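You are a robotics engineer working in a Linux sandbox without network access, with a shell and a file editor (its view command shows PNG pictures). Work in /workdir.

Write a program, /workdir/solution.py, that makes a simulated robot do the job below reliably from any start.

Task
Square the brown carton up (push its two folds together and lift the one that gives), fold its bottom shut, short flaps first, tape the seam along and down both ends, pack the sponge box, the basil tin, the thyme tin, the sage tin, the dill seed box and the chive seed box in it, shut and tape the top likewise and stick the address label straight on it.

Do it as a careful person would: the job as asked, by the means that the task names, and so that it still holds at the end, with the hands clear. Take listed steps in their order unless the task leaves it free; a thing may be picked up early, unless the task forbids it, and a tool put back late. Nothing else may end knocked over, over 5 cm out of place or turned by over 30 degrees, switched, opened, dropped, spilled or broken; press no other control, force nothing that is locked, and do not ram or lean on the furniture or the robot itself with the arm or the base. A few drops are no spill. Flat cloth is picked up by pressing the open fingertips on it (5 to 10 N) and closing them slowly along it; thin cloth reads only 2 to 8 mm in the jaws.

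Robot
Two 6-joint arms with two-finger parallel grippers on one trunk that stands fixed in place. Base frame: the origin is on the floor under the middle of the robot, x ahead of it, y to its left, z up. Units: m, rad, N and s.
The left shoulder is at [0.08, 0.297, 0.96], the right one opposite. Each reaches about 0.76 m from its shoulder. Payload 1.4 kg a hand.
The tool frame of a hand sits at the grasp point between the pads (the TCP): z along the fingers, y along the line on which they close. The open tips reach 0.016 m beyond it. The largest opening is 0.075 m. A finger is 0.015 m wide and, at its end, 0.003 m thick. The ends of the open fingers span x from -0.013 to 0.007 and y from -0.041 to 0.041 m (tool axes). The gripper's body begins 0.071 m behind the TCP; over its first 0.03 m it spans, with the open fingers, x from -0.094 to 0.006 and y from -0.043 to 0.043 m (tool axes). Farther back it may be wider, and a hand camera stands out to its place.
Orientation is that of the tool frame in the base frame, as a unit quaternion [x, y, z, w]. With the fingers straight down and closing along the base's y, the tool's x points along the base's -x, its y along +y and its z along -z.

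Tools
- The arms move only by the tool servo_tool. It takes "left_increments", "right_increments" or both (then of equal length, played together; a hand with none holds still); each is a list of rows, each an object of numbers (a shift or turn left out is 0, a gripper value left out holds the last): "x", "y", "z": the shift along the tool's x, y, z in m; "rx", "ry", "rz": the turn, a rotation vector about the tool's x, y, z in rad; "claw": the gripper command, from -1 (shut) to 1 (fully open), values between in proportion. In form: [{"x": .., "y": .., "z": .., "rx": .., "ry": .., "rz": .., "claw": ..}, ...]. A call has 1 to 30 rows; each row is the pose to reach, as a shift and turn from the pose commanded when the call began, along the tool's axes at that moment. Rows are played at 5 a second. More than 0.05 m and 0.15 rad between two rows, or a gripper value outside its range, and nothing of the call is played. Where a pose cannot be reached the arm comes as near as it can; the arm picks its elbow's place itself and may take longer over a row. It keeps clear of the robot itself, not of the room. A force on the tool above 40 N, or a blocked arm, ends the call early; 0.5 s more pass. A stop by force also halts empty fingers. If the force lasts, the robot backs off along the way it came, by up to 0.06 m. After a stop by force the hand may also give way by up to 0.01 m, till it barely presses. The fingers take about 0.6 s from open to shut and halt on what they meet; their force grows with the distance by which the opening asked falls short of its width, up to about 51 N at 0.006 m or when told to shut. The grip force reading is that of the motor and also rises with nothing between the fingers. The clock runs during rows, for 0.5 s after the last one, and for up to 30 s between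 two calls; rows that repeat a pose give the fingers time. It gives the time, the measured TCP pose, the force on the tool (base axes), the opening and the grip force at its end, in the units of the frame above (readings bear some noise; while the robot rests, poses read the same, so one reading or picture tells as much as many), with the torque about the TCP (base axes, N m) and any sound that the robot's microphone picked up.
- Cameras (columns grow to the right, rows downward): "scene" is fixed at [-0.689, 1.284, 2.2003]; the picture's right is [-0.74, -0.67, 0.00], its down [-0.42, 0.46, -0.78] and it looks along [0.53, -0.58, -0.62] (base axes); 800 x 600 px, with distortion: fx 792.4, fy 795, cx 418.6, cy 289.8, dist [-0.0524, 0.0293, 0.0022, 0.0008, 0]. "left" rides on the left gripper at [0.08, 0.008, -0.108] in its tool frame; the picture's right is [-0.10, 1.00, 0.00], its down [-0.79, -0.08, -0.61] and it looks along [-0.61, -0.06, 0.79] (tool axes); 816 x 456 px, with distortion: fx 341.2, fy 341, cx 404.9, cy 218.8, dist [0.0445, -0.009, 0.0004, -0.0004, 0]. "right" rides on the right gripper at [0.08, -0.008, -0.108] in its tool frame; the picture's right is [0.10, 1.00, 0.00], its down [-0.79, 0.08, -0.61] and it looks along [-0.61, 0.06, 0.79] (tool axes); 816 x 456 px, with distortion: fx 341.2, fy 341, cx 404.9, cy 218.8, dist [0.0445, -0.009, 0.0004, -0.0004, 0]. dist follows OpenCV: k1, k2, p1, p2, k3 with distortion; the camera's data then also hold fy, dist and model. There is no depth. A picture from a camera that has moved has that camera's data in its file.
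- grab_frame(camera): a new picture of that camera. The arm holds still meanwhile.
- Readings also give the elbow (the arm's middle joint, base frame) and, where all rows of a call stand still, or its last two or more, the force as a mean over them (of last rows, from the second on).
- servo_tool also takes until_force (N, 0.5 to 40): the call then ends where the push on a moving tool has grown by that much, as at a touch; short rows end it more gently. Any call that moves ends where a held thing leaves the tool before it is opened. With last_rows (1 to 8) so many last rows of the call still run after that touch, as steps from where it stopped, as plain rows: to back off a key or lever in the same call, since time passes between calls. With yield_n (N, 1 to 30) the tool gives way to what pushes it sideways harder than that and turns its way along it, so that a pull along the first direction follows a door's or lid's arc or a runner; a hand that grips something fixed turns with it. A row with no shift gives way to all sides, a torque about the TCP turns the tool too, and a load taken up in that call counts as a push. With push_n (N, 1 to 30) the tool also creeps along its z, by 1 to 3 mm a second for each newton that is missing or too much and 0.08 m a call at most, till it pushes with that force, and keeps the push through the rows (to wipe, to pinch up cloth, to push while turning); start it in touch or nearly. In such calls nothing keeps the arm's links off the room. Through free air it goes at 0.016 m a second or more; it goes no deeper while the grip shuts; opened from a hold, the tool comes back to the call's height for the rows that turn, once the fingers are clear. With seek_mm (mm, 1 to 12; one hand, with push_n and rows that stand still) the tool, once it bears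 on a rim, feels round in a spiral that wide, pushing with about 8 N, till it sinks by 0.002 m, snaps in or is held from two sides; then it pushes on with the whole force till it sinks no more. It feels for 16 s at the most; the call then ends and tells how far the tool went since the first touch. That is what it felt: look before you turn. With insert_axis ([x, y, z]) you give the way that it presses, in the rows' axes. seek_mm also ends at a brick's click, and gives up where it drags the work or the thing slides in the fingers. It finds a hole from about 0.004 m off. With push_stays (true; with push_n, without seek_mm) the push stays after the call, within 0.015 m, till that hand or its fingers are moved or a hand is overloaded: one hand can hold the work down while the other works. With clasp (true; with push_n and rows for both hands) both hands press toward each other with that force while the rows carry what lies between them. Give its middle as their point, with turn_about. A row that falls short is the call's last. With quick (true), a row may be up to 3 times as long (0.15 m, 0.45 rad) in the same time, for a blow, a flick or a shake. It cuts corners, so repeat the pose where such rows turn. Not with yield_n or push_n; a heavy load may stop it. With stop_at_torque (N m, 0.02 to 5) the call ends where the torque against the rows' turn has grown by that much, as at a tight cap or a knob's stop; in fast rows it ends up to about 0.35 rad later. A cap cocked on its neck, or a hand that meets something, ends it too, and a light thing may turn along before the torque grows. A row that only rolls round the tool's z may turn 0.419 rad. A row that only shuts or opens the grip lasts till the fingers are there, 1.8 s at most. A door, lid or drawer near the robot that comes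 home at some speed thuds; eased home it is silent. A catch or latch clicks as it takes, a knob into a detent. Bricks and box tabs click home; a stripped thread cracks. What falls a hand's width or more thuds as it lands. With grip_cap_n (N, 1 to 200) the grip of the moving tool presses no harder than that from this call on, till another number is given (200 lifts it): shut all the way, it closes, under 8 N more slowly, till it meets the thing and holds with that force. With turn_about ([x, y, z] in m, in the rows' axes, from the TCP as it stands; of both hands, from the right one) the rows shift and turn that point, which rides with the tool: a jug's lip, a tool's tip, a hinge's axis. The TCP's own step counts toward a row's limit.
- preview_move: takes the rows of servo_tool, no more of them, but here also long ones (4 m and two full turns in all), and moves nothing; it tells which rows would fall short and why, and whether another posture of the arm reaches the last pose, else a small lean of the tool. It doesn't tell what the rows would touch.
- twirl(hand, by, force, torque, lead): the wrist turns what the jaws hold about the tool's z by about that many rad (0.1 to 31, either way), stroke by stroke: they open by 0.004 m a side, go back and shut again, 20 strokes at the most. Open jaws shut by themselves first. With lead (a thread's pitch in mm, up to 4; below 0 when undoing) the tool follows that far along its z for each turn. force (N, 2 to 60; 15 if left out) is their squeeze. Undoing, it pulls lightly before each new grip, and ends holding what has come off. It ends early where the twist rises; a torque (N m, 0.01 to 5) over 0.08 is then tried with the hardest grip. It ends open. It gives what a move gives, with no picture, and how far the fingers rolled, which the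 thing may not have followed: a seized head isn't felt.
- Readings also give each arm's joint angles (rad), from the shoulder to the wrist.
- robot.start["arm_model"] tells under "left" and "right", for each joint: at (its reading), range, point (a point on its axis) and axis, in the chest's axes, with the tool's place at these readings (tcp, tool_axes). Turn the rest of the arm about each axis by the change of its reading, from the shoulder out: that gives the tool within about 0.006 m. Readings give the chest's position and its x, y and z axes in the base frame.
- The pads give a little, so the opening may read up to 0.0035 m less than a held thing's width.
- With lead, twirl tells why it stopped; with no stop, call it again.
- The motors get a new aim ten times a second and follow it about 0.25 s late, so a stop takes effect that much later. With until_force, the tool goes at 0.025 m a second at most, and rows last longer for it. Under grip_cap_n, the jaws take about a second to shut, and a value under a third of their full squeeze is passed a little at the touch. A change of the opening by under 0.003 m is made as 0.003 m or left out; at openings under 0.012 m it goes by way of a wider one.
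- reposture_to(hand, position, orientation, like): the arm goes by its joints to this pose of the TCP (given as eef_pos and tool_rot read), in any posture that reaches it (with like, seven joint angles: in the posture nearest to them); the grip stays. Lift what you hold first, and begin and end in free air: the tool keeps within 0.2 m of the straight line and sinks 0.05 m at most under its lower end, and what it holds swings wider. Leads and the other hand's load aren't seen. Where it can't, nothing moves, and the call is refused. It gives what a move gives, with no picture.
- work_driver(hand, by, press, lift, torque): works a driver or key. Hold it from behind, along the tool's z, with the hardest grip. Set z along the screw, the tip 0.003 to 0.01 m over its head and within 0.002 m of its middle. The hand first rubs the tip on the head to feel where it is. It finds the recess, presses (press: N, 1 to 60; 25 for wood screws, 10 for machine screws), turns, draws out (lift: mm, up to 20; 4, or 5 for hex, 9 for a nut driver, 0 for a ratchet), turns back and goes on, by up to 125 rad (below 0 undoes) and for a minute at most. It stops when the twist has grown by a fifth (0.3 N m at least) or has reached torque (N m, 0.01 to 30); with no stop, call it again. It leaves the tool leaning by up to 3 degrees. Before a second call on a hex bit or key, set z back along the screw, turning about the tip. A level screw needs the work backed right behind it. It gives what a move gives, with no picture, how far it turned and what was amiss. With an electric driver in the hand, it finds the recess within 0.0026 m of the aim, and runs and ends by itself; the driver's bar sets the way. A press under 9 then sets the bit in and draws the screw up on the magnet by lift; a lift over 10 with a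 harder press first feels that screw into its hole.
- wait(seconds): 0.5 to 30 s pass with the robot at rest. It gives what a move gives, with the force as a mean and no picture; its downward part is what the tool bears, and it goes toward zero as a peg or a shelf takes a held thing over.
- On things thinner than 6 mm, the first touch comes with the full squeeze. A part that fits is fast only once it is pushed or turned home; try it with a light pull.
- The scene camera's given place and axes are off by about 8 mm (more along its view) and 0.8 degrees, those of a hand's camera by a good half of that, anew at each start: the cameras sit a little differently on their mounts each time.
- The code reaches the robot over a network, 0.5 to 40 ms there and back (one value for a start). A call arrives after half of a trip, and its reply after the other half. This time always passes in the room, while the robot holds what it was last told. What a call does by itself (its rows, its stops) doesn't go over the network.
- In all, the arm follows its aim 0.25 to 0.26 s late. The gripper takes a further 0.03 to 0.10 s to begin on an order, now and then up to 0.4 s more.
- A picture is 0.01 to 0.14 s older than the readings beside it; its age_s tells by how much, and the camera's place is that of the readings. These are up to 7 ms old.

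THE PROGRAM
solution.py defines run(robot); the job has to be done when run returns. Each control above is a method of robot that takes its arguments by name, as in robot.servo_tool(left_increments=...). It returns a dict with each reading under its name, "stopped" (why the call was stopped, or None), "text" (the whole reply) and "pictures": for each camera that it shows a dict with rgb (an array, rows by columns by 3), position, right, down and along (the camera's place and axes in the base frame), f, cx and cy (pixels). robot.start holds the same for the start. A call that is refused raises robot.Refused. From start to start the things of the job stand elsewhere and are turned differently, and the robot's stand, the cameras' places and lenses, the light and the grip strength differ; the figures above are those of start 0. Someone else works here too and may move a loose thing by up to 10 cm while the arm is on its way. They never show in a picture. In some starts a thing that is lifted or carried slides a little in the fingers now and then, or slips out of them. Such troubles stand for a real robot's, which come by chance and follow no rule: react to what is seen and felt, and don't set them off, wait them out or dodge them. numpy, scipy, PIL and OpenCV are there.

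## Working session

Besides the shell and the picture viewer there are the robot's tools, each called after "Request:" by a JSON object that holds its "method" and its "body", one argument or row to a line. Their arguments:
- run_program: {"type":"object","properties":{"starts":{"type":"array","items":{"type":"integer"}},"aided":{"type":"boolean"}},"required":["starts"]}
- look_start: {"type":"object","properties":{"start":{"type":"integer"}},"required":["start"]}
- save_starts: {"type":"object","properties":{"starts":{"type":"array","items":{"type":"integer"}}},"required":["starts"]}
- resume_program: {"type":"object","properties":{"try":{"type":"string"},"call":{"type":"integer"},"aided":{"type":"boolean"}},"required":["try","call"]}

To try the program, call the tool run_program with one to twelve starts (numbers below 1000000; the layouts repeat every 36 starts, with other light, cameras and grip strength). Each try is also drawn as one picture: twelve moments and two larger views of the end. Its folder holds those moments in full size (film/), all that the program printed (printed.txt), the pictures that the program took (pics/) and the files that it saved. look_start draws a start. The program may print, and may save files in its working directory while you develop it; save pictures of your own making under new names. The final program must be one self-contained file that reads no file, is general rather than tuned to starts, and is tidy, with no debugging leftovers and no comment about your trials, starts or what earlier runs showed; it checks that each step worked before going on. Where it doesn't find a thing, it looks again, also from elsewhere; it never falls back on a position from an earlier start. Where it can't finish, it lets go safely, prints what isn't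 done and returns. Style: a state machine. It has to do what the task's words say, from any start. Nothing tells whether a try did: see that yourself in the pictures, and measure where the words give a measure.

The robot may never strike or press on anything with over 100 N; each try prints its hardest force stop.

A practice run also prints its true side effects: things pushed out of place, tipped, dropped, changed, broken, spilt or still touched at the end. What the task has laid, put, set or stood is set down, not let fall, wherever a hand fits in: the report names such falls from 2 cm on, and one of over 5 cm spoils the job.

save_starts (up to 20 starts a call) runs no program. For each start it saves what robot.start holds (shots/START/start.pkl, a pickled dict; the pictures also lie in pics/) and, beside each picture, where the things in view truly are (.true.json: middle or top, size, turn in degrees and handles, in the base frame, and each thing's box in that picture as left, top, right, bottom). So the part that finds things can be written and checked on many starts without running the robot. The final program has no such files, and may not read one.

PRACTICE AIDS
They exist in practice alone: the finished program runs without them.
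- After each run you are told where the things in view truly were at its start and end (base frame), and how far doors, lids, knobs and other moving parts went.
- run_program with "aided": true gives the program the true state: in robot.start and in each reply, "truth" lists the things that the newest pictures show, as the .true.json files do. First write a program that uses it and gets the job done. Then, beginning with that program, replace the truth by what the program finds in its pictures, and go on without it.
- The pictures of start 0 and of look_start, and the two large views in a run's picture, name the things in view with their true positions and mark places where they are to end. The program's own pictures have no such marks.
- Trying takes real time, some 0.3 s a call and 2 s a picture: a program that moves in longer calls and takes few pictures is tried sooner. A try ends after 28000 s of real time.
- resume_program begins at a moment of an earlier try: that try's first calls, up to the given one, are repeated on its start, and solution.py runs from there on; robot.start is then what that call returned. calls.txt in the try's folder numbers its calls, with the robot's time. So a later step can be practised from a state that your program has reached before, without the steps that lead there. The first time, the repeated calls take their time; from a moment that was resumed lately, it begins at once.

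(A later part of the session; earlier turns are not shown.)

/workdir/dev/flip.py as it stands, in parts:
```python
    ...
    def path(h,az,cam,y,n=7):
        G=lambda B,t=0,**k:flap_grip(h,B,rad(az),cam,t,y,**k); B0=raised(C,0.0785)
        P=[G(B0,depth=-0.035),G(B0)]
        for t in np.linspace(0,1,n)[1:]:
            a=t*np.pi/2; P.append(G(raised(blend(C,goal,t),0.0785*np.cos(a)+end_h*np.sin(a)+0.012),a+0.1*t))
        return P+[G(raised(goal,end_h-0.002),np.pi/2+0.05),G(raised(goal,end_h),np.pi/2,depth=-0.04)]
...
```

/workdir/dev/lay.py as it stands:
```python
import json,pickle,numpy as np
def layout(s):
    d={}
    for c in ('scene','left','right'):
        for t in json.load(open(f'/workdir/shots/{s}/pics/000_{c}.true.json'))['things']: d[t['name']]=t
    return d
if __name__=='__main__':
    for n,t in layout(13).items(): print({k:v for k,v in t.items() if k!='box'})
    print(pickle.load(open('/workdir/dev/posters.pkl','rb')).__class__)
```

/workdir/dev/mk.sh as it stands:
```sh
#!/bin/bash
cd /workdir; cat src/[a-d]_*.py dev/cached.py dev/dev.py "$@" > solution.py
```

```bash
cd /workdir; cat dev2/over.py; cat dev2/x2.py; cat dev2/mk.sh
```

```text
# ---- development overlay
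import pickle,glob,time,os,sys,traceback
np.set_printoptions(precision=4, suppress=True, linewidth=200)
V=vec; SH=-1
class DevRig(Rig):
    keep=False
    def __init__(s,robot):
        s.truth={}; s.fresh={}; s.n=0; s.marks=[]; s.verbose=False; Rig.__init__(s,robot); s.note(robot.start); s.fake=type(robot).__name__=='Fake'
    def note(s,r):
        for t in r.get('truth') or []:
            s.truth[t['name']]=t
    def play(s,rows,*a,**k):
        where=[f for f in traceback.extract_stack() if f.name not in ('play','move','follow','work','travel','reach','grip','roll')][-1]
        m={h:min(s.margin(h,r[h]) for r in rows[::3]+rows[-1:]) for h in rows[0]}
        for h in m:
            if m[h]<-0.03 and s.fake: print('  limit',h,round(m[h],2),where.name,where.lineno)
        if s.fake:
            for h in rows[0]:
                g=min((s.gap(h,r[h]) for r in rows[::2]+rows[-1:]),key=lambda x:x[1])
                if g[1]<2: print('  gap',h,g,where.name,where.lineno)
        try: Rig.play(s,rows,*a,**k)
        finally:
            s.note(s.reply); log(s,where)
        if 'left the tool' in (s.reply['stopped'] or ''): print('[slip',round(s.reply['clock']),where.name,end='] ')
        if s.reply.get('sound'): print('[sound',round(s.reply['clock']),s.reply['sound'],where.name,end='] ')
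    def grip(s,h,opening,**k):
        Rig.grip(s,h,opening,**k); f=sys._getframe(1)
        if s.fake and opening==0 and f.f_code.co_name in ('take_gun','pick'):
            s.robot.w[h]=f.f_locals['ware'].size[1] if 'ware' in f.f_locals else 0.022; s.reply=s.robot.rep()
    def pic(s,c,tag=''):
        r=s.robot.grab_frame(camera=c); s.note(r); p=r['pictures'][c]
        if c in HANDS:
            C=s.at(c)@camera_mount(c,s.errors[c]); p=dict(p,position=C[:3,3],right=C[:3,0],down=C[:3,1],along=C[:3,2])
        p['hands']={h:(s.at(h),s.width(h)) for h in HANDS}; p['truth']=r.get('truth'); p['cam']=c; p['tag']=str(tag); s.n+=1; s.fresh={t['name']:t for t in r.get('truth') or []}
        s.keep and pickle.dump(p,open('shot%02d.pkl'%s.n,'wb')); return p
    def picture(s,h):
        if s.fake: return dict(rgb=np.zeros((4,4,3),np.uint8),f=341,fy=341,cx=400,cy=220,dist=[0]*5)
        r=s.robot.grab_frame(camera=h); s.note(r); s.fresh={t['name']:t for t in r.get('truth') or []}; return r['pictures'][h]
    def gap(s,h,T,ignore=('carton','table','tray','gun','board')):
        sp=s.shape(h,inverse(h,T)[0]); d={n:s.gaps(sp,[b]).min() for n,b in s.obstacles.items() if not n.startswith(ignore) and not n.endswith(('tin','box'))}
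        n=min(d,key=d.get); return n,round(d[n]*1e3)
def brief(truth):
    d={x['name']:x for x in truth or []}
    o=' '.join(n.replace('brown carton ','').replace(' flap','').replace(' bottom','B').replace(' top','T').replace(' wall','W').replace('front','f').replace('back','b').replace('left','l').replace('right','r')+'%.0f'%x['now'] for n,x in sorted(d.items()) if 'now' in x)
    for n in ('brown carton','green tape gun','address label'):
        c=d.get(n)
        if c: o+=f" |{n.split()[-1]} {c['centre']} {c['yaw']:.0f} {c['tilt']}"
    return o
def rolling(g):
    j=getattr(g,'job',None)
    if not j or j.hold is None or j.bench.carton.lie is Lie.TUBE: return ''
    B=j.bench.carton.crease; G=inv(B)@g.at(RIGHT)@inv(j.hold); p=apply(G,ROLLER)-(0,0,0.003)
    return f" R{(p*1e3).round().astype(int).tolist()}L{deg(np.arctan2(-G[1,0],-G[2,0])):.0f}f{(B[:3,:3].T@g.force(RIGHT)).round().astype(int).tolist()}".replace('F','f') if norm(p)<0.2 else ''
def log(g,where):
    with open('log.txt','a') as f:
        r=g.reply; f.write(f"{r['clock']:.1f} {where.name}:{where.lineno} {brief(r.get('truth'))} "+' '.join(f"{h[0]}{(apply(g.at(h),FINGERTIP)*1e3).round().astype(int).tolist()}F{np.round(g.force(h)).astype(int).tolist()}w{g.width(h)*1e3:.0f}" for h in HANDS)+rolling(g)+(' STOP '+r['stopped'] if r['stopped'] else '')+''.join(re.findall(r'out of reach.*',r['text']))+'\n')
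def lookat(h,eye,target,roll):
    f=unit(V(*target)-V(*eye)); return pose(eye,axes(f,np.cross(Z+1e-3*X,f))@Rz(roll))@inv(camera_mount(h))
def peek(g,h,eye,target,tag=''):
    other=g.standing(OTHER[h]); best=[]
    for a in np.arange(0,6.28,0.2):
        T=lookat(h,eye,target,a)@camera_mount(h)@pose(R=Rx(-0.3))@inv(camera_mount(h)); q,m=inverse(h,T)
        best.append((min(m-0.08,0)*3+min(g.clearance(h,q,other=other),0.04)*10-0.02*norm(q-inverse(h,g.aim[h])[0]),a,T))
    sc,a,T=max(best,key=lambda x:x[0]); g.travel(h,T); return g.pic(h,tag)
def frozen(v): return dict(png=cv2.imencode('.png',v.rgb)[1],hand=v.hand,q=v.q,opening=v.opening,other_arm=v.other_arm,lens=v.lens,dist=v.dist,pose=v.pose)
def plain(c): return c and (c.place,c.lie.name,c.opening,c.flaps)
def record(eyes,kind,views,**k):
    g=eyes.rig
    if g.fake: return
    eyes.count=getattr(eyes,'count',0)+1; b=eyes.bench
    pickle.dump(dict(kind=kind,clock=g.reply['clock'],views=[frozen(v) for v in views],truth=g.truth,fresh=list(getattr(g,'fresh',{})),carton=plain(b.carton),gun=b.gun,station=b.station,at={h:g.at(h) for h in HANDS},errors=g.errors,**k),open('look%03d_%s.pkl'%(eyes.count,kind),'wb'))
class TruthEyes(Eyes):
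    def round_carton(s,c):
        lo,hi=c.bounds; return s.look(apply(c.place,(lo+hi)/2),0.36,{h:(135+SIDE[h]*0.5*deg(yaw_of(c.place)),45) for h in HANDS})
    def find_label(s):
        L=s.bench.station@LABEL_ON_FEEDER
        if getattr(s,'stuck',0): return s.find_carton() and None
        v=s.look(L[:3,3],0.22,{RIGHT:(190,60)}); record(s,'label',v); s.stuck=1; return L
    def find_hanging_label(s,B):
        v=[s.snap(h) for h in HANDS]; record(s,'hanging',v,B=B); return pose()
    def fresh(s,name):
        if name not in s.rig.fresh: s.rig.pic('scene',name)
        return s.rig.truth.get(name)
    def find_carton(s,*guesses):
        old=(guesses or [s.bench.carton])[0]
        s.bench.set_carton(old); views=s.round_carton(old)
        if s.rig.fake: s.bench.set_carton(old); print(' at',old.lie.name,old.place[:2,3].round(3),deg(yaw_of(old.place)).round()); return old
        s.fresh('brown carton'); t=s.rig.truth; c=t['brown carton']; now=lambda n,d=0: rad(t['brown carton '+n]['now']) if 'brown carton '+n in s.rig.fresh else d
        z,tilt=c['centre'][2],c['tilt']; opening=now('left wall',now('right wall',np.pi-now('back wall',np.pi-old.opening))); yaw=wrap(rad(c['yaw']+90),np.pi); P=standing_at(*c['centre'][:2],yaw)
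        if tilt<20: new=Carton(P,Lie.TUBE,opening)
        elif tilt>160: new=Carton(P@pose((0,SH*0.0762*np.cos(opening),0)),Lie.ON_SIDE,opening)
        elif z>0.83: new=Carton(P@pose((0.0762,SH*0.0762*np.cos(opening),0)),Lie.BOTTOM_UP,opening,V(*[now(n+' bottom flap',d) for n,d in zip(('back','left','front','right'),old.flaps)]))
        else: new=Carton(P@pose((-0.0762,SH*0.0762*np.cos(opening),0)),Lie.UPRIGHT,opening,V(*[now(n+' top flap',d) for n,d in zip(('front','left','back','right'),old.flaps)]))
        if 0: print('  centre check',(apply(inv(new.place),(V(*c['centre'])+t['brown carton back wall']['centre'])/2)*1e3).round()[:2])
        g=s.rig; g.verbose and print(' seen',new.lie.name,new.place[:2,3].round(3),deg(yaw_of(new.place)).round(),'off',(apply(inv(old.place),new.place[:3,3])*1e3).round()[:2],'open',deg(opening).round(),deg(new.flaps).round())
        s.bench.set_carton(new); record(s,'carton',views,guesses=[plain(c) for c in guesses or [old]]); return new
    def confirm_carton(s,hands): record(s,'confirm',[s.snap(h) for h in hands])
    def find_gun(s):
        if not s.rig.fake:
            v=[s.snap(RIGHT)]; t=s.fresh('green tape gun'); record(s,'gun',v)
            if t:
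                G=standing_at(*t['centre'][:2],rad(t['yaw']),GUN_HEIGHT); 0 and print(' gun off',(apply(inv(s.bench.gun),G[:3,3])*1e3).round(),round(deg(apart(G,s.bench.gun)[1])),t['tilt']); s.bench.set_gun(G)
        return s.bench.gun
    def find_hold(s,H):
        if s.rig.fake: return H
        v=[s.snap(h) for h in HANDS]; t=s.fresh('green tape gun'); T=s.rig.at(RIGHT); record(s,'hold',v,hold=H)
        def res(x):
            G=T@inv(H)@pose((x[0],0,x[1]),Ry(x[2])); return np.r_[G[:3,3]-t['centre'],apply(G,(-0.093,-0.017,0))-t['handles'][0],0.06*(np.arccos(G[2,2])-rad(t['tilt']))]
        r=least_squares(res,np.zeros(3)); x=r.x; 0 and print('  hold',(x*(1e3,1e3,57.3)).round(1),'res',(r.fun*1e3).round(1))
        return H if norm(r.fun)>0.02 else inv(pose((x[0],0,x[1]),Ry(x[2])))@H
    def find_ware(s,ware):
        if not s.rig.fake:
            v=[s.snap(LEFT)]; t=s.fresh(ware.name); record(s,'ware',v,ware=ware.name,guess=s.bench.wares[ware.name]); s.bench.set_ware(ware,standing_at(*t['centre'][:2],rad(t['yaw']+90*(ware.name[0]=='c')),t['centre'][2]))
        return s.bench.wares[ware.name]
def furnish(job,start):
    sys.path.insert(0,'/workdir/dev'); from lay import layout
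    d=layout(start); b=job.bench; p=pickle.load(open('/workdir/dev/posters.pkl','rb'))[start]; b.set_poster(standing_at(*p))
    L=d.get('address label',dict(centre=[0.45,-0.5],yaw=-90)); b.set_station(standing_at(*L['centre'][:2],rad(L['yaw']+90),GUN_HEIGHT)@pose((0.005,0.137,0))); b.set_gun(b.station)
    W=[w for w in WARES if w.name in d]; A=V(*[w.on_tray for w in W]); P=V(*[d[w.name]['centre'][:2] for w in W]); a,q=A-A.mean(0),P-P.mean(0); yaw=np.arctan2((a[:,0]*q[:,1]-a[:,1]*q[:,0]).sum(),(a*q).sum())
    T=standing_at(*P.mean(0),yaw)@pose((*-A.mean(0),0)); b.set_tray(T)
    for w in WARES: t=d.get(w.name); b.set_ware(w,standing_at(*t['centre'][:2],rad(t['yaw']+90*(w.name[0]=='c')),t['centre'][2]) if t else T@pose((*w.on_tray,0.009+w.size[2]/2)))
    c=d.get('brown carton',dict(centre={5:[0.5,0.19],17:[0.42,0.06]}.get(start),yaw=-90)); b.set_carton(Carton(standing_at(*c['centre'][:2],rad(c['yaw']+90))))
    lo,hi=b.carton.bounds; b.stands_on_table(b.carton.place@pose((lo+hi)/2),(hi-lo)/2)
def begin(robot,start=13):
    g=DevRig(robot); b=Bench(g); job=Job(g,b,TruthEyes(g,b)); job.state=State.SQUARE; g.job=job
    if g.fake: job.break_open=lambda *a:0
    if robot.start['clock']==0:
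        t0=time.process_time()
        if g.fake: globals().update(find_tracks=lambda v:0,adjust=lambda v,t:(np.zeros((2,15)),0,0))
        table,views,marks=job.eyes.calibrate(); record(job.eyes,'survey',table+views,marks=marks); b.forget('unseen'); print('calibrated',round(g.reply['clock']),'cpu',round(time.process_time()-t0),'marks',np.shape(marks))
        if not g.fake: pickle.dump(g.errors,open(f'/workdir/dev2/err{start}.pkl','wb'))
    elif os.path.exists(f'/workdir/dev2/err{start}.pkl'): e=pickle.load(open(f'/workdir/dev2/err{start}.pkl','rb')); g.calibrate([e[h] for h in HANDS])
    else: g.calibrate(np.array(ERR[start]))
    furnish(job,start)
    g.fake and print('  park',apply(inv(b.station),apply(job.parking,(0.04,0.012,0)))[0].round(3),round(deg(yaw_of(inv(b.station)@job.parking))))
    if robot.start['clock']>0:
        for f in sorted(glob.glob(f'/workdir/runs/*_start{start}/marks.pkl'),reverse=True):
            m=[x for x in pickle.load(open(f,'rb')) if abs(x['clock']-robot.start['clock'])<2.5 and np.allclose(x['pos'],robot.start['right_eef_pos'],atol=1e-2)]
            if m:
                m=min(m,key=lambda x:abs(x['clock']-robot.start['clock'])); g.aim={h:g.true(h,m['told'][h]) for h in HANDS}; g.truth={**m['truth'],**g.truth}; print(' resumed',f[14:17],m['tag']); g.loads=m['loads']
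                if 'carton' in m:
                    b.set_carton(Carton(m['carton'][0],Lie[m['carton'][1]],*m['carton'][2:])); b.set_gun(m['gun']); job.hold=m['hold']; job.packed=[w for w in WARES if w.name in m['packed']]; job.state=State[m['state']]
                    for w in job.packed: b.forget(w.name)
                break
        else:
            f=sorted(glob.glob(f'/workdir/runs/*_start{start}/marks.pkl'))[-1]; m=[x for x in pickle.load(open(f,'rb')) if x['clock']<robot.start['clock']][-1]; g.truth={**m['truth'],**g.truth}
            b.set_carton(Carton(m['carton'][0],Lie[m['carton'][1]],*m['carton'][2:])); b.set_gun(m['gun']); job.packed=[w for w in WARES if w.name in m['packed']]; job.state=State[m['state']]
            for w in job.packed: b.forget(w.name)
            print('no mark',robot.start['clock'],robot.start['right_eef_pos'],glob.glob(f'/workdir/runs/*_start{start}/marks.pkl')[:0])
    return job
def mark(job,tag):
    g=job.rig; c=job.bench.carton
    g.marks.append(pickle.loads(pickle.dumps(dict(tag=tag,clock=g.reply['clock'],pos=g.reply['right_eef_pos'],told={h:g.told(h,g.aim[h]) for h in HANDS},truth=g.truth,loads=g.loads,carton=(c.place,c.lie.name,c.opening,c.flaps),gun=job.bench.gun,hold=job.hold,packed=[w.name for w in job.packed],state=job.state.name)))); pickle.dump(g.marks,open('marks.pkl','wb')); print(tag,round(g.reply['clock']),end='; ',flush=True)
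def drive(job,until,repeats=2):
    last=None; n=0
    for k in range(99):
        if job.state is not last: mark(job,job.state.name+str(k)); last=job.state; n=0
        n+=1
        if job.state in until or n>repeats+{State.PACK:6,State.TURN:2,State.FOLD_SHORT:2}.get(job.state,1): return
        try: job.state=getattr(job,job.state.name.lower())()
        except Trouble as e:
            f=traceback.extract_tb(e.__traceback__); print('TROUBLE',round(job.rig.reply['clock']),e,[(x.name,x.lineno) for x in f[1:-2]]); job.recover(e); n-=0.5
def which(robot):
    if robot.start['clock']>0: return int(open('/workdir/dev2/start').read())
    for k in range(20):
        s=pickle.load(open(f'/workdir/shots/{k}/start.pkl','rb'))
        if all(np.allclose(s[h+'_eef_pos'],robot.start[h+'_eef_pos'],atol=1e-3) for h in HANDS) and (type(robot).__name__=='Fake' or np.allclose(s['pictures']['scene']['position'],robot.start['pictures']['scene']['position'],atol=1e-3)): return k
def run(robot):
    job=begin(robot,which(robot)); drive(job,[State.DONE],repeats=3)
    for h in HANDS: job.rig.travel(h,REST[h])
#!/bin/bash
cd /workdir; cat src/[a-z]_*.py dev/cached.py dev2/over.py "$@" > solution.py
```

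```bash
cd /workdir; cat src/d_sight.py src/e_things.py src/e_zmodels.py src/f_eyes.py
```

```text
# ------------------------------------------------------------------ pictures and calibration

ERROR_SIZES = np.r_[rad([0.25, 0.4, 0.6, 2.5, 1.5, 1.5]), [0.003] * 3, [0.003, 0.003, 0.004], rad([0.6] * 3)]
WOBBLE = np.r_[[0.0006] * 3, rad([0.12] * 3)]


BINS = 12  # directions of edges that are told apart


def edge_filter(angle, width):
    y, x = np.mgrid[-7:8, -7:8]
    across, along = x * np.cos(angle) + y * np.sin(angle), y * np.cos(angle) - x * np.sin(angle)
    kernel = across * np.exp(-0.5 * ((across / width) ** 2 + (along / 2.6) ** 2))
    return (kernel / (kernel * across).sum()).astype('float32')


def sharp_edges(rgb):
    """For each direction, the pixels on a sharp edge; the wood's grain and shadows are too soft to count."""
    tones = np.log(rgb.astype('float32') + 15) @ np.float32([[0.3, 1, 0.5], [0.5, -1, 0.5], [0.2, 0, -1]])
    angles = np.arange(BINS) * np.pi / BINS
    fine, soft = (np.array([norm(cv2.filter2D(tones, -1, edge_filter(a, width)), axis=2) for a in angles]) for width in (1, 2.6))
    sharp = fine - 0.9 * soft > 1.2 * cv2.blur(fine.min(0), (41, 41))
    facing = fine > 0.85 * fine.max(0)
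    found = []
    for angle, strength, candidates in zip(angles, fine, sharp & facing):
        beside = [cv2.warpAffine(strength, np.float32([[1, 0, side * np.cos(angle)], [0, 1, side * np.sin(angle)]]), strength.shape[::-1])
                  for side in (-1, 1)]
        _, labels, stats, _ = cv2.connectedComponentsWithStats((candidates & (strength >= np.maximum(*beside))).astype('uint8'))
        found.append((stats[:, cv2.CC_STAT_AREA] >= 6)[labels] & (labels > 0))
    return found


class View:
    """A hand camera's picture and the pose that it was taken from."""

    def __init__(self, picture, hand, q, errors, opening, other_arm):
        self.rgb, self.hand, self.q, self.opening, self.other_arm = picture['rgb'], hand, q, opening, other_arm
        self.lens = np.array([[picture['f'], 0, picture['cx']], [0, picture['fy'], picture['cy']], [0, 0, 1]])
        self.dist = np.array(picture['dist'], float)
        self.place(errors)
        self.maps = {}

    def place(self, errors):
        self.pose = actual(self.hand, self.q, errors) @ camera_mount(self.hand, errors)
        return self.pose

    def slopes(self, pixels):
        return cv2.undistortPoints(np.array(pixels, float).reshape(-1, 1, 2), self.lens, self.dist).reshape(-1, 2)

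    def rays(self, pixels):
        slopes = self.slopes(pixels)
        return np.c_[slopes, np.ones(len(slopes))] @ self.pose[:3, :3].T

    def at_height(self, pixels, height):
        rays, eye = self.rays(pixels), self.pose[:3, 3]
        return eye + rays * ((height - eye[2]) / rays[:, 2:])

    def project(self, points):
        """Pixels of points; far outside the picture for those that the lens does not cover."""
        x, y, depth = np.moveaxis((np.asarray(points, float) - self.pose[:3, 3]) @ self.pose[:3, :3], -1, 0)
        x, y = (a / np.maximum(depth, 1e-4) for a in (x, y))
        k1, k2, p1, p2, k3 = self.dist
        r = x * x + y * y
        gain = 1 + r * (k1 + r * (k2 + r * k3))
        bent = np.stack([x * gain + 2 * p1 * x * y + p2 * (r + 2 * x * x), y * gain + 2 * p2 * x * y + p1 * (r + 2 * y * y)], -1)
        covered = r < 1.3 * norm(self.lens[:2, 2] / self.lens[0, 0]) ** 2
        return np.where(covered[..., None], bent * self.lens.diagonal()[:2] + self.lens[:2, 2], -1e4)

    def free(self):
        """The pixels that the robot does not hide."""
        mask, tool = np.ones(self.rgb.shape[:2], 'uint8'), self.pose @ inv(camera_mount(self.hand))
        rim = np.r_[np.eye(3), -np.eye(3), corners((0.58,) * 3)]
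        for part in [carried(tool, part) for part in hand_parts(round(self.opening, 3))[:3]] + self.other_arm:
            local = apply(inv(self.pose), (part[:, None, :3] + (part[:, None, 3:] + 0.002) * rim).reshape(-1, 3))
            local = local[local[:, 2] > 0.01]
            if len(local):
                pixels = local[:, :2] / local[:, 2:] * self.lens.diagonal()[:2] * 1.01 + self.lens[:2, 2]
                cv2.fillConvexPoly(mask, cv2.convexHull(pixels.astype('int32')), 0)
        return cv2.erode(mask, np.ones((7, 7)), borderValue=0) > 0

    def edge_distance(self):
        """For each direction, how far a pixel is from an edge, in quarter pixels."""
        maps = [cv2.distanceTransform((~(edges & self.free)).astype('uint8'), cv2.DIST_L2, 3) for edges in sharp_edges(self.rgb)]
        return np.minimum(4 * np.array(maps), 255).astype('uint8')

    def evidence(self, width):
        """For each direction, how much nearer than by chance a pixel is to an edge, in hundredths."""
        if width not in self.maps:
            nearness = (100 * np.exp(-0.5 * (np.arange(256) / 4 / width) ** 2)).astype('float32')
            self.maps[width] = np.array([(near - cv2.blur(near, (51, 51))) * self.free for near in nearness[self.edge_distance]], 'int8')
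        return self.maps[width]


def find_tracks(views):
    """Marks seen in three or more views, each as rows of view number and the two slopes of its ray."""
    sift = cv2.SIFT_create(nfeatures=2500, contrastThreshold=0.012)
    greys = [cv2.cvtColor(view.rgb, cv2.COLOR_RGB2GRAY) for view in views]
    spots, marks = [], []
    for grey, view in zip(greys, views):
        same = np.array([g for g, other in zip(greys, views) if other.hand == view.hand])
        gripper = (np.percentile(same, 80, axis=0) < 0.55 * np.median(same) + 15).astype('uint8')
        gripper[420:] = 1
        free = cv2.resize(1 - cv2.dilate(gripper, np.ones((11, 11))), None, fx=2, fy=2)
        even = np.clip(grey * (120 / np.median(grey)), 0, 255).astype('uint8')
        keys, words = sift.detectAndCompute(cv2.resize(even, None, fx=2, fy=2, interpolation=cv2.INTER_CUBIC), free)
        spots.append(view.slopes(np.array([key.pt for key in keys]) / 2 - 0.375))
        marks.append(np.sqrt(words / words.sum(1, keepdims=True)))
    parent = {}

    def root(a):
        while parent.setdefault(a, a) != a:
            a = parent[a]
        return a

    for i, j in itertools.combinations(range(len(views)), 2):
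        likeness = marks[i] @ marks[j].T
        rows, best = np.arange(len(likeness)), likeness.argmax(1)
        mutual, top = likeness.argmax(0)[best] == rows, likeness[rows, best]
        likeness[rows, best] = 0
        good = np.flatnonzero(mutual & (1 - top < 0.6 * (1 - likeness.max(1))))
        if len(good) >= 15:
            fits = cv2.findEssentialMat(spots[i][good], spots[j][best[good]], np.eye(3), cv2.RANSAC, 0.999, 0.0024)[1]
            for a in good[fits.ravel() > 0] if fits is not None and fits.sum() >= 12 else ():
                parent[root((i, a))] = root((j, best[a]))
    groups = {}
    for a in list(parent):
        groups.setdefault(root(a), []).append(a)
    return [np.array([(i, *spots[i][k]) for i, k in group]) for group in groups.values()
            if len({i for i, _ in group}) == len(group) >= 3]


def meeting_point(eyes, rays):
    """Where rays come nearest to each other, and how well that is defined."""
    rays = rays / norm(rays, axis=1, keepdims=True)
    across = np.eye(3) - rays[:, :, None] * rays[:, None, :]
    total = across.sum(0)
    return np.linalg.solve(total + 1e-9 * np.eye(3), np.einsum('nij,nj->i', across, eyes)), np.linalg.eigvalsh(total)[0]


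def adjust(views, tracks):
    """Bundle adjustment: both arms' errors, the marks' places and how many marks each view shows."""
    count, arms = len(views), [HANDS.index(view.hand) for view in views]
    errors, wobble = np.zeros((2, 15)), np.zeros((count, 6))

    def cameras():
        return np.array([view.place(errors[arm]) @ nudge(w) for view, arm, w in zip(views, arms, wobble)])

    C, points, seen = cameras(), [], []
    for track in tracks:
        i = track[:, 0].astype(int)
        rays = np.einsum('nij,nj->ni', C[i, :3, :3], np.c_[track[:, 1:], np.ones(len(i))])
        point, spread = meeting_point(C[i, :3, 3], rays)
        if spread > 0.02 and 0.2 < point[0] < 1.2 and 0.6 < point[2] < 1.3 and (((point - C[i, :3, 3]) * rays).sum(1) > 0.1).all():
            seen.append(np.c_[track, np.full(len(i), len(points))])
            points.append(point)
    if len(points) < 50:
        raise Trouble('too few marks to calibrate on')
    seen, points = np.concatenate(seen), np.array(points)
    i, slopes, j = seen[:, 0].astype(int), seen[:, 1:3], seen[:, 3].astype(int)
    sizes, pixel = np.r_[ERROR_SIZES, ERROR_SIZES, np.tile(WOBBLE, count)], 0.5 / views[0].lens[0, 0]
    for step in range(22):
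        C = cameras()
        local = np.einsum('nji,nj->ni', C[i, :3, :3], points[j] - C[i, :3, 3])
        depth = np.maximum(local[:, 2:], 0.05)
        miss = (local[:, :2] / depth - slopes) / pixel
        weight = 1 / (1 + (norm(miss, axis=1) / max(1.2, 60 * 0.7 ** step)) ** 2)
        lens = np.concatenate([np.eye(2) / depth[:, None], (-local[:, :2] / depth ** 2)[:, :, None]], axis=2) / pixel
        by_camera = np.concatenate([-lens, np.cross(lens, local[:, None])], axis=2)
        by_point = lens @ C[i, :3, :3].transpose(0, 2, 1)
        Wc, Wp = (J.transpose(0, 2, 1) * weight[:, None, None] for J in (by_camera, by_point))
        Hp, gp = np.tile(10 * np.eye(3), (len(points), 1, 1)), np.zeros((len(points), 3))
        Hc, gc, joint = np.zeros((count, 6, 6)), np.zeros((count, 6)), np.zeros((len(points), count, 6, 3))
        np.add.at(Hp, j, Wp @ by_point)
        np.add.at(gp, j, (Wp @ miss[:, :, None])[..., 0])
        np.add.at(Hc, i, Wc @ by_camera)
        np.add.at(gc, i, (Wc @ miss[:, :, None])[..., 0])
        joint[j, i] = Wc @ by_point
        joint, Hp = joint.reshape(len(points), count * 6, 3), np.linalg.inv(Hp)
        H = block_diag(*Hc) - np.tensordot(joint @ Hp, joint, ([0, 2], [0, 2]))
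        g = gc.ravel() - np.einsum('pij,pj->i', joint @ Hp, gp)
        M = np.c_[np.zeros((count * 6, 30)), np.eye(count * 6)]
        for k, (view, arm) in enumerate(zip(views, arms)):
            moved = [view.place(errors[arm] + change) for change in np.eye(15) * 1e-5]
            moved = inv(view.place(errors[arm])) @ moved
            M[k * 6:k * 6 + 6, arm * 15:arm * 15 + 15] = np.c_[moved[:, :3, 3], rotvec(moved[:, :3, :3])].T / 1e-5
        change = -np.linalg.solve(M.T @ H @ M + np.diag(sizes ** -2), M.T @ g + np.r_[errors.ravel(), wobble.ravel()] / sizes ** 2)
        errors += change[:30].reshape(2, 15)
        wobble += change[30:].reshape(count, 6)
        points -= np.einsum('pij,pj->pi', Hp, gp + np.einsum('pji,j->pi', joint, M @ change))
    for view, camera in zip(views, cameras()):
        view.pose = camera
    return errors, points[np.bincount(j, weight > 0.5) >= 3], np.bincount(i, weight > 0.5, count)


# ------------------------------------------------------------------ the things on the table

WALL, END = 0.0785, 0.1135  # half the carton's outer width and length
BOARD, FLAP, HEIGHT = 0.0035, 0.075, 0.1
BOTTOM_UP, UPRIGHT = TABLE + 0.176, TABLE + 0.103  # heights of the upper crease
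TRAY_TOP = TABLE + 0.009
TRAY = vec(0.095, 0.135, 0.0045)

GUN_HEIGHT, HANDLE_WIDTH = TABLE + 0.038, 0.022
ROLLER, GUN_CENTRE, GUN_WEIGHT = vec(0.141, -0.05, 0), vec(0.035, 0, -0.005), vec(0, 0, 2.9)
GUN_SHAPE = np.r_[balls(grid(np.linspace(-0.137, -0.02, 6), [-0.017], [0]), 0.017),
                  balls([(0.04 + 0.03 * np.cos(a), 0.012 + 0.03 * np.sin(a), 0) for a in rad(range(0, 360, 45))], 0.027),
                  balls(grid((0.1, 0.125), [-0.04], [0]), 0.027)]
LABEL = vec(0.057, 0.038, 0)
LABEL_ON_FEEDER = pose((-0.005, -0.137, 0.046))  # from the tape gun's place
LABEL_PLACE = pose((-0.036, 0, 0.003), Rz(np.pi / 2))  # from the middle of the carton's top


@dataclass(eq=False)
class Ware:
    """One of the goods: its size, with y where the jaws close, its place on the tray, and where it goes in the carton."""
    name: str
    size: np.ndarray
    on_tray: tuple
    across: float
    along: float
    base: float = 0.0

    @property
    def round(self):
        return self.size[0] == self.size[1]


# The goods lie near the carton's middle, where they leave the short flaps room to be folded well in.
TIN = vec(0.05, 0.05, 0.032)
WARES = [Ware('sponge box', vec(0.08, 0.052, 0.042), (-0.047, 0.082), -0.008, 0.005),
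         Ware('basil tin', TIN, (0.05, -0.088), 0.04, 0.033),
         Ware('thyme tin', TIN, (0.05, 0), 0.04, -0.032),
         Ware('sage tin', TIN, (0.05, 0.088), -0.04, 0, base=0.041),
         Ware('dill seed box', vec(0.06, 0.042, 0.024), (-0.047, -0.09), 0.04, 0, base=0.03),
         Ware('chive seed box', vec(0.042, 0.06, 0.024), (-0.047, -0.008), 0.035, 0, base=0.054)]


def standing_at(x, y, yaw, z=TABLE):
    return pose((x, y, z), Rz(yaw))


def on_table(T):
    return standing_at(T[0, 3], T[1, 3], yaw_of(T))


def gun_boxes(T):
    return {'gun roll': (T @ pose((0.04, 0.012, 0)), vec(0.05, 0.05, 0.029)),
            'gun nose': (T @ pose((0.11, -0.035, 0)), vec(0.045, 0.03, 0.029)),
            'gun handle': (T @ pose((-0.08, -0.017, 0)), vec(0.073, 0.013, 0.018))}


class Lie(Enum):
    """How the carton rests on the table."""
    TUBE = 'on a long wall, open at both ends'
    BOTTOM_UP = 'bottom up'
    ON_SIDE = 'on a long wall, with its bottom shut'
    UPRIGHT = 'upright'


@dataclass
class Carton:
    """The carton's place on the table, how far it is opened, and how far its upper flaps are folded in."""
    place: np.ndarray
    lie: Lie = Lie.TUBE
    opening: float = rad(2)
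    flaps: np.ndarray = field(default_factory=lambda: np.zeros(4))  # far, left, near, right

    @property
    def crease(self):
        return raised(self.place, (BOTTOM_UP if self.lie is Lie.BOTTOM_UP else UPRIGHT) - TABLE)

    @property
    def bounds(self):
        """The lowest and highest corner of a box round it, in the frame of its place."""
        reach = HEIGHT / 2 + FLAP
        if self.lie is Lie.TUBE:
            over, up = 0.152 * np.cos(self.opening), 0.152 * np.sin(self.opening)
            return vec(-reach, -END - max(over, 0), 0), vec(reach, END - min(over, 0), up + 2 * BOARD)
        if self.lie is Lie.ON_SIDE:
            return vec(-reach, -END, 0), vec(HEIGHT / 2 + BOARD, END, 2 * WALL)
        return vec(-WALL, -END, 0), vec(WALL, END, self.crease[2, 3] - TABLE + max(FLAP * np.cos(self.flaps.min()), BOARD))


class Bench:
    """What is known of the things on the table, kept as the rig's obstacles."""

    def __init__(self, rig):
        self.obstacles = rig.obstacles
        self.marks = np.zeros((0, 2))
        self.station = self.gun = self.carton = None
        self.wares = {}

    def stands_on_table(self, T, half):
        self.marks = np.r_[self.marks, apply(T, corners(half))[:, :2]]

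    def on_the_table(self, points):
        """How far points lie inside the part of the table that things were seen to stand on."""
        planes = ConvexHull(self.marks).equations
        return -(points[:, :2] @ planes[:, :2].T + planes[:, 2]).max()
< truncated lines 302-316 >
...       self.obstacles.update({'board': board, 'feeder': (T @ pose((0.008, -0.137, 0.01)), vec(0.075, 0.06, 0.039)),
                               'wall': (pose((0.5, edge - 0.235, 1.2)), vec(1, 0.2, 1))})
        self.stands_on_table(*board)

    def set_gun(self, T):
        self.gun = T
        self.forget('gun')
        if T is not None:
            self.obstacles.update(gun_boxes(T))

    def set_ware(self, ware, T):
        self.wares[ware.name] = T
        self.forget(ware.name)
        if T is not None:
            self.obstacles[ware.name] = T, ware.size / 2

    def set_carton(self, carton):
        self.carton = carton
        low, high = carton.bounds
        self.obstacles['carton'] = carton.place @ pose((low + high) / 2), (high - low) / 2

    def forget(self, prefix):
        for name in [name for name in self.obstacles if name.startswith(prefix)]:
            del self.obstacles[name]


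# ------------------------------------------------------------------ fitting shapes to pictures
# A shape is a list of convex solids and their poses, in a frame that stands on the table.

class Solid:
    """An upright prism: the planes of its faces, and points along its edges with the step from one to the next."""

    def __init__(self, outline, half_height):
        low, high = (np.c_[outline, np.full(len(outline), z)] for z in (-half_height, half_height))
        self.planes = np.unique(ConvexHull(np.r_[low, high]).equations.round(6), axis=0)
        points, steps = [], []
        for a, b in zip(np.r_[low, high, low], np.r_[np.roll(low, 1, 0), np.roll(high, 1, 0), high]):
            count = round(norm(b - a) / 0.008)
            points += [a + (b - a) * (k + 0.5) / count for k in range(count)]
            steps += [(b - a) / max(count, 1)] * count
        self.points, self.steps = np.array(points), np.array(steps)


@functools.lru_cache(maxsize=None)
def block(x, y, z):
    return Solid(vec((-x, -y), (x, -y), (x, y), (-x, y)), z)


@functools.lru_cache(maxsize=None)
def drum(radius, z):
    angles = np.linspace(0, 2 * np.pi, min(32, int(radius / 0.0008)), endpoint=False)
    return Solid(radius * np.c_[np.cos(angles), np.sin(angles)], z)


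def first_hits(shape, eye, rays):
    """At which multiple of its length each ray meets the shape or the table, and the surface's normal there."""
    depth, normals = np.where(rays[:, 2] < 0, (TABLE - 0.001 - eye[2]) / np.minimum(rays[:, 2], -1e-9), 1e9), np.tile(Z, (len(rays), 1))
    for solid, T in shape:
        faces = solid.planes[:, :3] @ T[:3, :3].T
        toward = rays @ faces.T
        crossing = -(faces @ (eye - T[:3, 3]) + solid.planes[:, 3]) / np.where(toward == 0, 1e-12, toward)
        entries = np.where(toward < 0, crossing, -np.inf)
        entry = entries.max(1)
        hit = (entry > 0) & (entry < depth) & (entry < np.where(toward < 0, np.inf, crossing).min(1))
        depth[hit], normals[hit] = entry[hit], faces[entries[hit].argmax(1)]
    return depth, normals


def edge_points(shape):
    """Points on the edges of a shape, and the next point after each."""
    return np.concatenate([apply(T, [solid.points, solid.points + solid.steps]) for solid, T in shape], axis=1)


def showing(shape, points, view):
    """Which of these edge points a view shows as an edge."""
    eye = view.pose[:3, 3]
    rays = points[0] - eye
    length, aside = norm(rays, axis=1), np.cross(rays, points[1] - points[0])
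    aside *= (1.2 / view.lens[0, 0] * length / (norm(aside, axis=1) + 1e-12))[:, None]
    seen = np.flatnonzero((1 - first_hits(shape, eye, rays)[0]) * length < 0.001)
    both = rays[seen] + aside[seen], rays[seen] - aside[seen]
    (depth, normals), (depth2, normals2) = (first_hits(shape, eye, side) for side in both)
    step = ((both[0] * depth[:, None] - both[1] * depth2[:, None]) * normals).sum(1)
    return seen[((normals * normals2).sum(1) < 0.9) | (np.abs(step) > 0.002)]


def in_picture(view, points):
    """Edge points' pixels, their edges' normals and direction numbers, and the length that each stands for."""
    pixels, ahead = view.project(points)
    along = ahead - pixels
    angle = np.arctan2(along[..., 0], -along[..., 1])
    return (pixels, np.stack([np.cos(angle), np.sin(angle)], -1), np.rint(angle * BINS / np.pi).astype(int) % BINS,
            np.minimum(norm(along, axis=-1), 12))


def lookup(maps, directions, pixels):
    column, row = (np.clip(np.rint(pixels[..., k]), 0, maps.shape[-1 - k] - 1).astype(int) for k in (0, 1))
    return maps[directions, row, column]


class Fit:
    """A model, which is a function from values to a shape, laid over some views."""

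    def __init__(self, model, values, views, only=slice(None)):
        self.model, self.values, self.views, self.only = model, np.array(values, float), views, only
        shape = model(self.values)
        self.points = edge_points(shape[only])
        self.seen = [showing(shape, self.points, view) for view in views]

    def support(self, points=None, width=1.3):
        """How many pixels of the model's edges the pictures bear out."""
        total, points = 0, self.points if points is None else points
        for view, seen in zip(self.views, self.seen):
            pixels, _, directions, lengths = in_picture(view, points[..., seen, :])
            total += (lookup(view.evidence(width), directions, pixels) * lengths).sum(-1) / 100
        return total

    def score(self):
        return self.support()

    def extent(self):
        """How many pixels of the model's edges are in sight."""
        sights = [in_picture(view, self.points[:, seen]) for view, seen in zip(self.views, self.seen)]
        return sum(lookup(view.free[None], 0, sight[0]) @ sight[3] for view, sight in zip(self.views, sights))

    @property
    def share(self):
        return self.score / (self.extent + 50)

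    def at(self, values):
        return Fit(self.model, values, self.views)

    def swept(self, reach, turn, count):
        """The likeliest places within reach for a model whose first values are x, y and yaw."""
        pivot = self.points[0].mean(0) * (1, 1, 0)
        size = norm((self.points[0] - pivot)[:, :2], axis=1).max()
        steps = [step * np.arange(-(span // step), span // step + 1) for span, step in ((reach, 0.007), (reach, 0.007), (turn, 0.01 / size))]
        shifts = grid(steps[0], steps[1], [0])
        few = copy.copy(self)
        used = np.unique(np.concatenate([seen[::3] for seen in self.seen]))
        few.seen = [np.flatnonzero(np.isin(used, seen[::3])) for seen in self.seen]
        turned = [(self.points[:, None, used] - pivot) @ Rz(a).T + pivot for a in steps[2]]
        scores = np.stack([few.support(points + shifts[:, None], 4) for points in turned], -1).reshape(tuple(map(len, steps)))
        peaks = np.argwhere(scores == maximum_filter(scores, 3))
        fits = []
        for i, j, k in peaks[np.argsort(-scores[tuple(peaks.T)])[:count]]:
            place = Rz(steps[2][k]) @ (vec(*self.values[:2], 0) - pivot) + pivot
            fits.append(self.at([place[0] + steps[0][i], place[1] + steps[1][j], self.values[2] + steps[2][k], *self.values[3:]]))
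        return fits

    def scanned(self, index, choices, only=slice(None)):
        """The fit with the best of these choices for one of its values, which moves only these solids."""
        ways = [np.r_[self.values[:index], choice, self.values[index + 1:]] for choice in choices]
        return self.at(max(ways, key=lambda values: Fit(self.model, values, self.views, only).support(width=2)))

    def polished(self, sizes, reaches=(7, 4, 3, 2)):
        """Draw the model's edges onto the nearest ones in the pictures; sizes tell how unsure the values are."""
        fit, sizes = self, np.array(sizes, float)
        for reach in reaches:
            moved = np.array([edge_points(self.model(fit.values + 0.01 * change))[0] for change in np.diag(sizes)])
            offsets, slopes, misses, weights = np.arange(-reach, reach + 0.1, 0.5), [], [], []
            for view, seen in zip(fit.views, fit.seen):
                pixels, normals, directions, lengths = in_picture(view, fit.points[:, seen])
                distance = lookup(view.edge_distance, directions[:, None], pixels[:, None] + offsets[:, None] * normals[:, None])
                pull = (distance <= 2) * np.exp(-2 * (offsets / reach) ** 2)
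                pull = pull * (np.abs(offsets - offsets[pull.argmax(1)][:, None]) <= 1)
                misses.append(pull @ offsets / (pull.sum(1) + 1e-9))
                weights.append(lengths / 30 * pull.any(1))
                slopes.append(((view.project(moved[:, seen]) - pixels) * normals).sum(-1).T / 0.01)
            slopes, misses, weights = map(np.concatenate, (slopes, misses, weights))
            change = np.zeros(len(sizes))
            for _ in range(5):
                weighted = slopes.T * weights / (1 + ((misses - slopes @ change) * 3 / reach) ** 2)
                change = np.linalg.solve(weighted @ slopes + np.eye(len(sizes)), weighted @ misses)
            fit = fit.at(fit.values + change * sizes)
        return fit


def best(fits):
    return max(fits, key=lambda fit: fit.score)


# The carton's body has z along its walls toward its bottom; its turn about y, and its middle's height, in each lie.
LIES = {Lie.TUBE: (-90, None), Lie.BOTTOM_UP: (0, 0.126), Lie.ON_SIDE: (90, WALL), Lie.UPRIGHT: (180, 0.0525)}


def carton_shape(lie, values):
    """The four upper flaps, the walls and the other flaps, from x, y, yaw, the opening and the upper flaps' angles."""
    turn, height = LIES[lie]
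    over = (WALL - BOARD) * vec(np.sin(values[3]), -np.cos(values[3]), 0)
    body = standing_at(*values[:3]) @ pose((0, over[1], BOARD + over[0]) if lie is Lie.TUBE else Z * height, Ry(rad(turn)))
    along = Y * (END - BOARD)
    ring = [over - along, over + along, along - over, -along - over]
    upper, others = [], []
    for k in (2, 1, 0, 3) if lie is Lie.UPRIGHT else range(4):
        a, b, short = ring[k], ring[(k + 1) % 4], k % 2
        wall = body @ pose((a + b) / 2, Rz(np.arctan2(*(b - a)[1::-1]) - np.pi / 2)) @ pose(X * BOARD / 2)
        half = (WALL if short else END) - BOARD
        others.append((block(BOARD / 2, half, 0.0505 - short * BOARD), wall))
        for top in (False, True):
            is_upper = top == (lie is Lie.UPRIGHT)
            shut = not top and lie in (Lie.ON_SIDE, Lie.UPRIGHT)
            angle = np.pi / 2 if shut else values[4 + len(upper)] if is_upper else 0
            hinge = wall @ pose(R=Rx(np.pi * top)) @ pose(Z * (0.0505 - short * BOARD), Ry(-angle))
            (upper if is_upper else others).append((block(BOARD / 2, half - 0.002, FLAP / 2), hinge @ pose(Z * FLAP / 2)))
    return upper + others
# ------------------------------------------------------------------ looking

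# Where anything may be until the table has been seen.
UNSEEN = {'unseen things': (pose((0.65, 0, TABLE)), vec(0.42, 0.8, 0.1)),
          'unseen poster': (pose((0.8, 0.05, TABLE), Ry(rad(30))), vec(0.2, 0.42, 0.5)),
          'unseen wall': (pose((0.5, -0.68, 1.2)), vec(1, 0.2, 1))}
REST = {LEFT: pose((0.29, 0.46, 0.99), Rz(0.4) @ DOWN), RIGHT: pose((0.33, -0.33, 0.98), DOWN)}


class Eyes:
    """Takes the hands' cameras to where they can see a thing, and tells the bench where it is."""

    def __init__(self, rig, bench):
        self.rig, self.bench = rig, bench

    def snap(self, hand):
        rig = self.rig
        picture = rig.picture(hand)
        return View(picture, hand, rig.joints(hand), rig.errors[hand], rig.width(hand), rig.parts(OTHER[hand]))

    def vantage(self, hand, centre, distance, azimuth, elevation):
        """A free pose in which the hand's camera sees a point from about this far, this side and this high."""
        rig, back = self.rig, inv(camera_mount(hand))
        other, now = rig.standing(OTHER[hand]), inverse(hand, rig.aim[hand])[0]
        changes = grid(rad(range(-75, 76, 15)), rad(range(-24, 25, 12)), (-0.15, 0, 0.15), rad(range(-75, 76, 25)))
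        found = []
        for cost, (turn, rise, far, roll) in sorted(zip(norm(changes * (1, 1.3, 2, 0.4), axis=1), changes.tolist())):
            if found and cost > min(found)[0]:
                break
            R = Rz(azimuth + turn) @ Ry(-elevation - rise)
            T = pose(centre + R[:, 0] * distance * (1 + far), axes(-R[:, 0], R[:, 1]) @ Rz(roll) @ Rx(-0.15)) @ back
            q, margin = inverse(hand, rig.told(hand, T)) if inverse(hand, T)[1] > 0 else (None, 0)
            if margin > 0.06 and rig.clearance(hand, q, JAW, other=other) > 0.035:
                found.append((cost + 0.5 * norm((q - now) * LEVERS), len(found), T))
        return min(found)[2] if found else None

    def look(self, centre, distance, ways):
        """Pictures of a point by {hand: (azimuth, elevation)}, with the azimuth counted toward the hand's side."""
        for hand, (azimuth, elevation) in ways.items():
            T = self.vantage(hand, centre, distance, SIDE[hand] * rad(azimuth), rad(elevation))
            if T is not None:
                self.rig.travel(hand, T, JAW, dwell=2)
        return [self.snap(hand) for hand in ways]

    def tour(self, hand, count):
        """Pictures of the leaflet behind the work, from postures as different as there is room for."""
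        rig, postures, views = self.rig, [], []
        other, mount = rig.standing(OTHER[hand]), camera_mount(hand)
        while len(postures) < count:
            place = rig.random.uniform((0.3, -0.12, 0.88), (0.55, 0.4, 1.1)) * (1, SIDE[hand], 1)
            T = pose(place, rot(rig.random.normal(0, 0.5, 3)) @ Ry(-0.45) @ DOWN)
            (q, margin), C = inverse(hand, T), T @ mount
            if margin > 0.15 and unit((0.66, 0.05, 0.8) - C[:3, 3]) @ C[:3, 2] > 0.88 and rig.clearance(hand, q, other=other) > 0.05:
                postures.append(q)
        while postures:
            q = postures.pop(int(norm(postures - rig.joints(hand), axis=1).argmin()))
            with contextlib.suppress(Trouble):
                rig.travel(hand, forward(hand, q), dwell=2)
                views.append(self.snap(hand))
        return views

    def calibrate(self):
        """Look the table over with both hands and learn the arms' errors; gives the views of the table and the marks seen."""
        rig, table, views = self.rig, [], []
        rig.obstacles.update(UNSEEN)
        rig.travel(RIGHT, REST[RIGHT])
        for hand, side in SIDE.items():
            for across, azimuth, elevation in ((0.37, 180, 65), (0.37, 235, 50), (0.2, 180, 55), (0.02, 180, 62), (0.02, 125, 55)):
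                table += self.look(vec(0.47, across * side, TABLE), 0.4, {hand: (azimuth, elevation)})
            views += self.tour(hand, 18)
            rig.travel(hand, REST[hand])
        errors, marks, _ = adjust(table + views, find_tracks(table + views))
        rig.calibrate(errors)
        return table, views, marks
```

```bash
cd /workdir; cat > /tmp/a.py <<'E'
import sys; sys.path.insert(0,'/workdir/dev')
from lay import layout
for s in range(20):
    d=layout(s); print(s,[n for n in ('address label','brown carton','green tape gun') if n not in d], d.get('address label',{}).get('centre'), d.get('green tape gun',{}).get('centre'))
E
python /tmp/a.py; cat dev2/data.py dev2/ed.py dev2/py
```

```text
0 ['green tape gun'] [0.545, -0.509, 0.824] None
1 ['address label', 'green tape gun'] None None
2 ['green tape gun'] [0.376, -0.447, 0.824] None
3 ['green tape gun'] [0.5, -0.455, 0.824] None
4 ['green tape gun'] [0.489, -0.423, 0.824] None
5 ['brown carton', 'green tape gun'] [0.562, -0.358, 0.824] None
6 ['green tape gun'] [0.459, -0.379, 0.824] None
7 ['green tape gun'] [0.504, -0.415, 0.824] None
8 ['green tape gun'] [0.493, -0.498, 0.824] None
9 ['green tape gun'] [0.577, -0.497, 0.824] None
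10 ['green tape gun'] [0.512, -0.472, 0.824] None
11 ['green tape gun'] [0.506, -0.429, 0.824] None
12 ['green tape gun'] [0.416, -0.467, 0.824] None
13 ['green tape gun'] [0.402, -0.449, 0.824] None
14 ['green tape gun'] [0.487, -0.371, 0.824] None
15 ['green tape gun'] [0.493, -0.53, 0.824] None
16 ['green tape gun'] [0.505, -0.407, 0.824] None
17 ['brown carton', 'green tape gun'] [0.452, -0.448, 0.824] None
18 ['green tape gun'] [0.407, -0.489, 0.824] None
19 ['green tape gun'] [0.386, -0.524, 0.824] None
"""offline access to recorded looks"""
import sys,glob,pickle,os,importlib,time
os.environ.setdefault('OMP_NUM_THREADS','1'); os.environ.setdefault('OPENBLAS_NUM_THREADS','1')
sys.path.insert(0,'/workdir'); sys.path.insert(0,'/workdir/dev')
src=''.join(open(f).read() for f in sorted(glob.glob('/workdir/src/[a-z]_*.py')))
open('/tmp/srcall.py','w').write(src); exec(compile(src,'/tmp/srcall.py','exec'),globals())
np.set_printoptions(precision=4,suppress=True,linewidth=200)
def thaw(d):
    v=View(dict(rgb=cv2.imdecode(d['png'],1),f=d['lens'][0,0],fy=d['lens'][1,1],cx=d['lens'][0,2],cy=d['lens'][1,2],dist=d['dist']),d['hand'],d['q'],np.zeros(15),d['opening'],d['other_arm']); v.pose=d['pose']; return v
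def files(run,kind='*'): return sorted(glob.glob(f'/workdir/runs/{run}*/look*_{kind}.pkl'))
def load(f):
    d=pickle.load(open(f,'rb')); d['views']=[thaw(v) for v in d['views']]; d['name']=f.split('/')[-2].replace('start','')+':'+f.split('look')[-1][:3]; return d
def carton_of(c): return Carton(c[0],Lie[c[1]],c[2],c[3])
def bright(im,g=0.7): return (255*(im/255.)**g).astype('uint8')
def show(ims,cols=2,scale=1.0):
    ims=[cv2.resize(i,None,fx=scale,fy=scale,interpolation=cv2.INTER_AREA) for i in ims]; h=max(i.shape[0] for i in ims); w=max(i.shape[1] for i in ims); cols=min(cols,len(ims))
    W=np.zeros((h*((len(ims)+cols-1)//cols),w*cols,3),'uint8')
    for k,i in enumerate(ims): W[k//cols*h:k//cols*h+i.shape[0],k%cols*w:k%cols*w+i.shape[1]]=i if i.ndim==3 else i[...,None]
    cv2.imwrite('/tmp/m.png',W[...,::-1])
def ortho(v,z=TABLE,x=(0.15,0.85),y=(-0.8,0.75),res=0.002):
    xs=np.arange(x[1],x[0],-res); ys=np.arange(y[1],y[0],-res); P=np.stack([*np.meshgrid(xs,ys,indexing='ij'),np.full((len(xs),len(ys)),z)],-1)
    return cv2.remap(v.rgb,v.project(P).astype('float32'),None,cv2.INTER_LINEAR)
def start_of(d): return int(d['name'].split('_')[1].split(':')[0])
def station_of(start):
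    from lay import layout
    L=layout(start)['address label']; return standing_at(*L['centre'][:2],rad(L['yaw']+90),GUN_HEIGHT)@pose((0.005,0.137,0))
def cvals(c): return np.r_[c.place[:2,3],yaw_of(c.place),c.opening,c.flaps]
def overlay(fit,k,edges=False,crop=True,zoom=1):
    v=fit.views[k]; im=bright(v.rgb).copy(); im[~v.free]//=2
    if edges: im[v.edge_distance.min(0)==0]=(0,0,255)
    px,n,b,l=in_picture(v,fit.points[:,fit.seen[k]]); ev=lookup(v.evidence(1.3),b,px); ok=lookup(v.free[None],0,px)
    im=cv2.resize(im,None,fx=zoom,fy=zoom,interpolation=cv2.INTER_CUBIC)
    for p,e in zip(px[ok],ev[ok]): cv2.circle(im,tuple((((p+.5)*zoom-.5)*8).round().astype(int)),8,(0,255,0) if e>30 else (255,0,0),-1,cv2.LINE_AA,3)
    if crop and ok.any():
        lo=np.maximum(px[ok].min(0)*zoom-15,0).astype(int); hi=(px[ok].max(0)*zoom+15).astype(int); im=im[lo[1]:hi[1],lo[0]:hi[0]]
    return np.ascontiguousarray(im)
SIZES=np.r_[0.01,0.01,0.05,0.03,[0.1]*4]
def sub(f,a,b):
    f='/workdir/'+f; s=open(f).read(); assert s.count(a)==1,(f,a,s.count(a)); open(f,'w').write(s.replace(a,b))
def between(f,a,z,b):
    f='/workdir/'+f; s=open(f).read(); assert s.count(a)==1,(f,a,s.count(a)); i=s.index(a); j=s.index(z,i+1) if z else len(s); open(f,'w').write(s[:i]+b+s[j:])
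#!/bin/bash
rm -f /tmp/m.png; export OMP_NUM_THREADS=1 OPENBLAS_NUM_THREADS=1; PYTHONPATH=/workdir/dev2:$PYTHONPATH exec python "$@"
```

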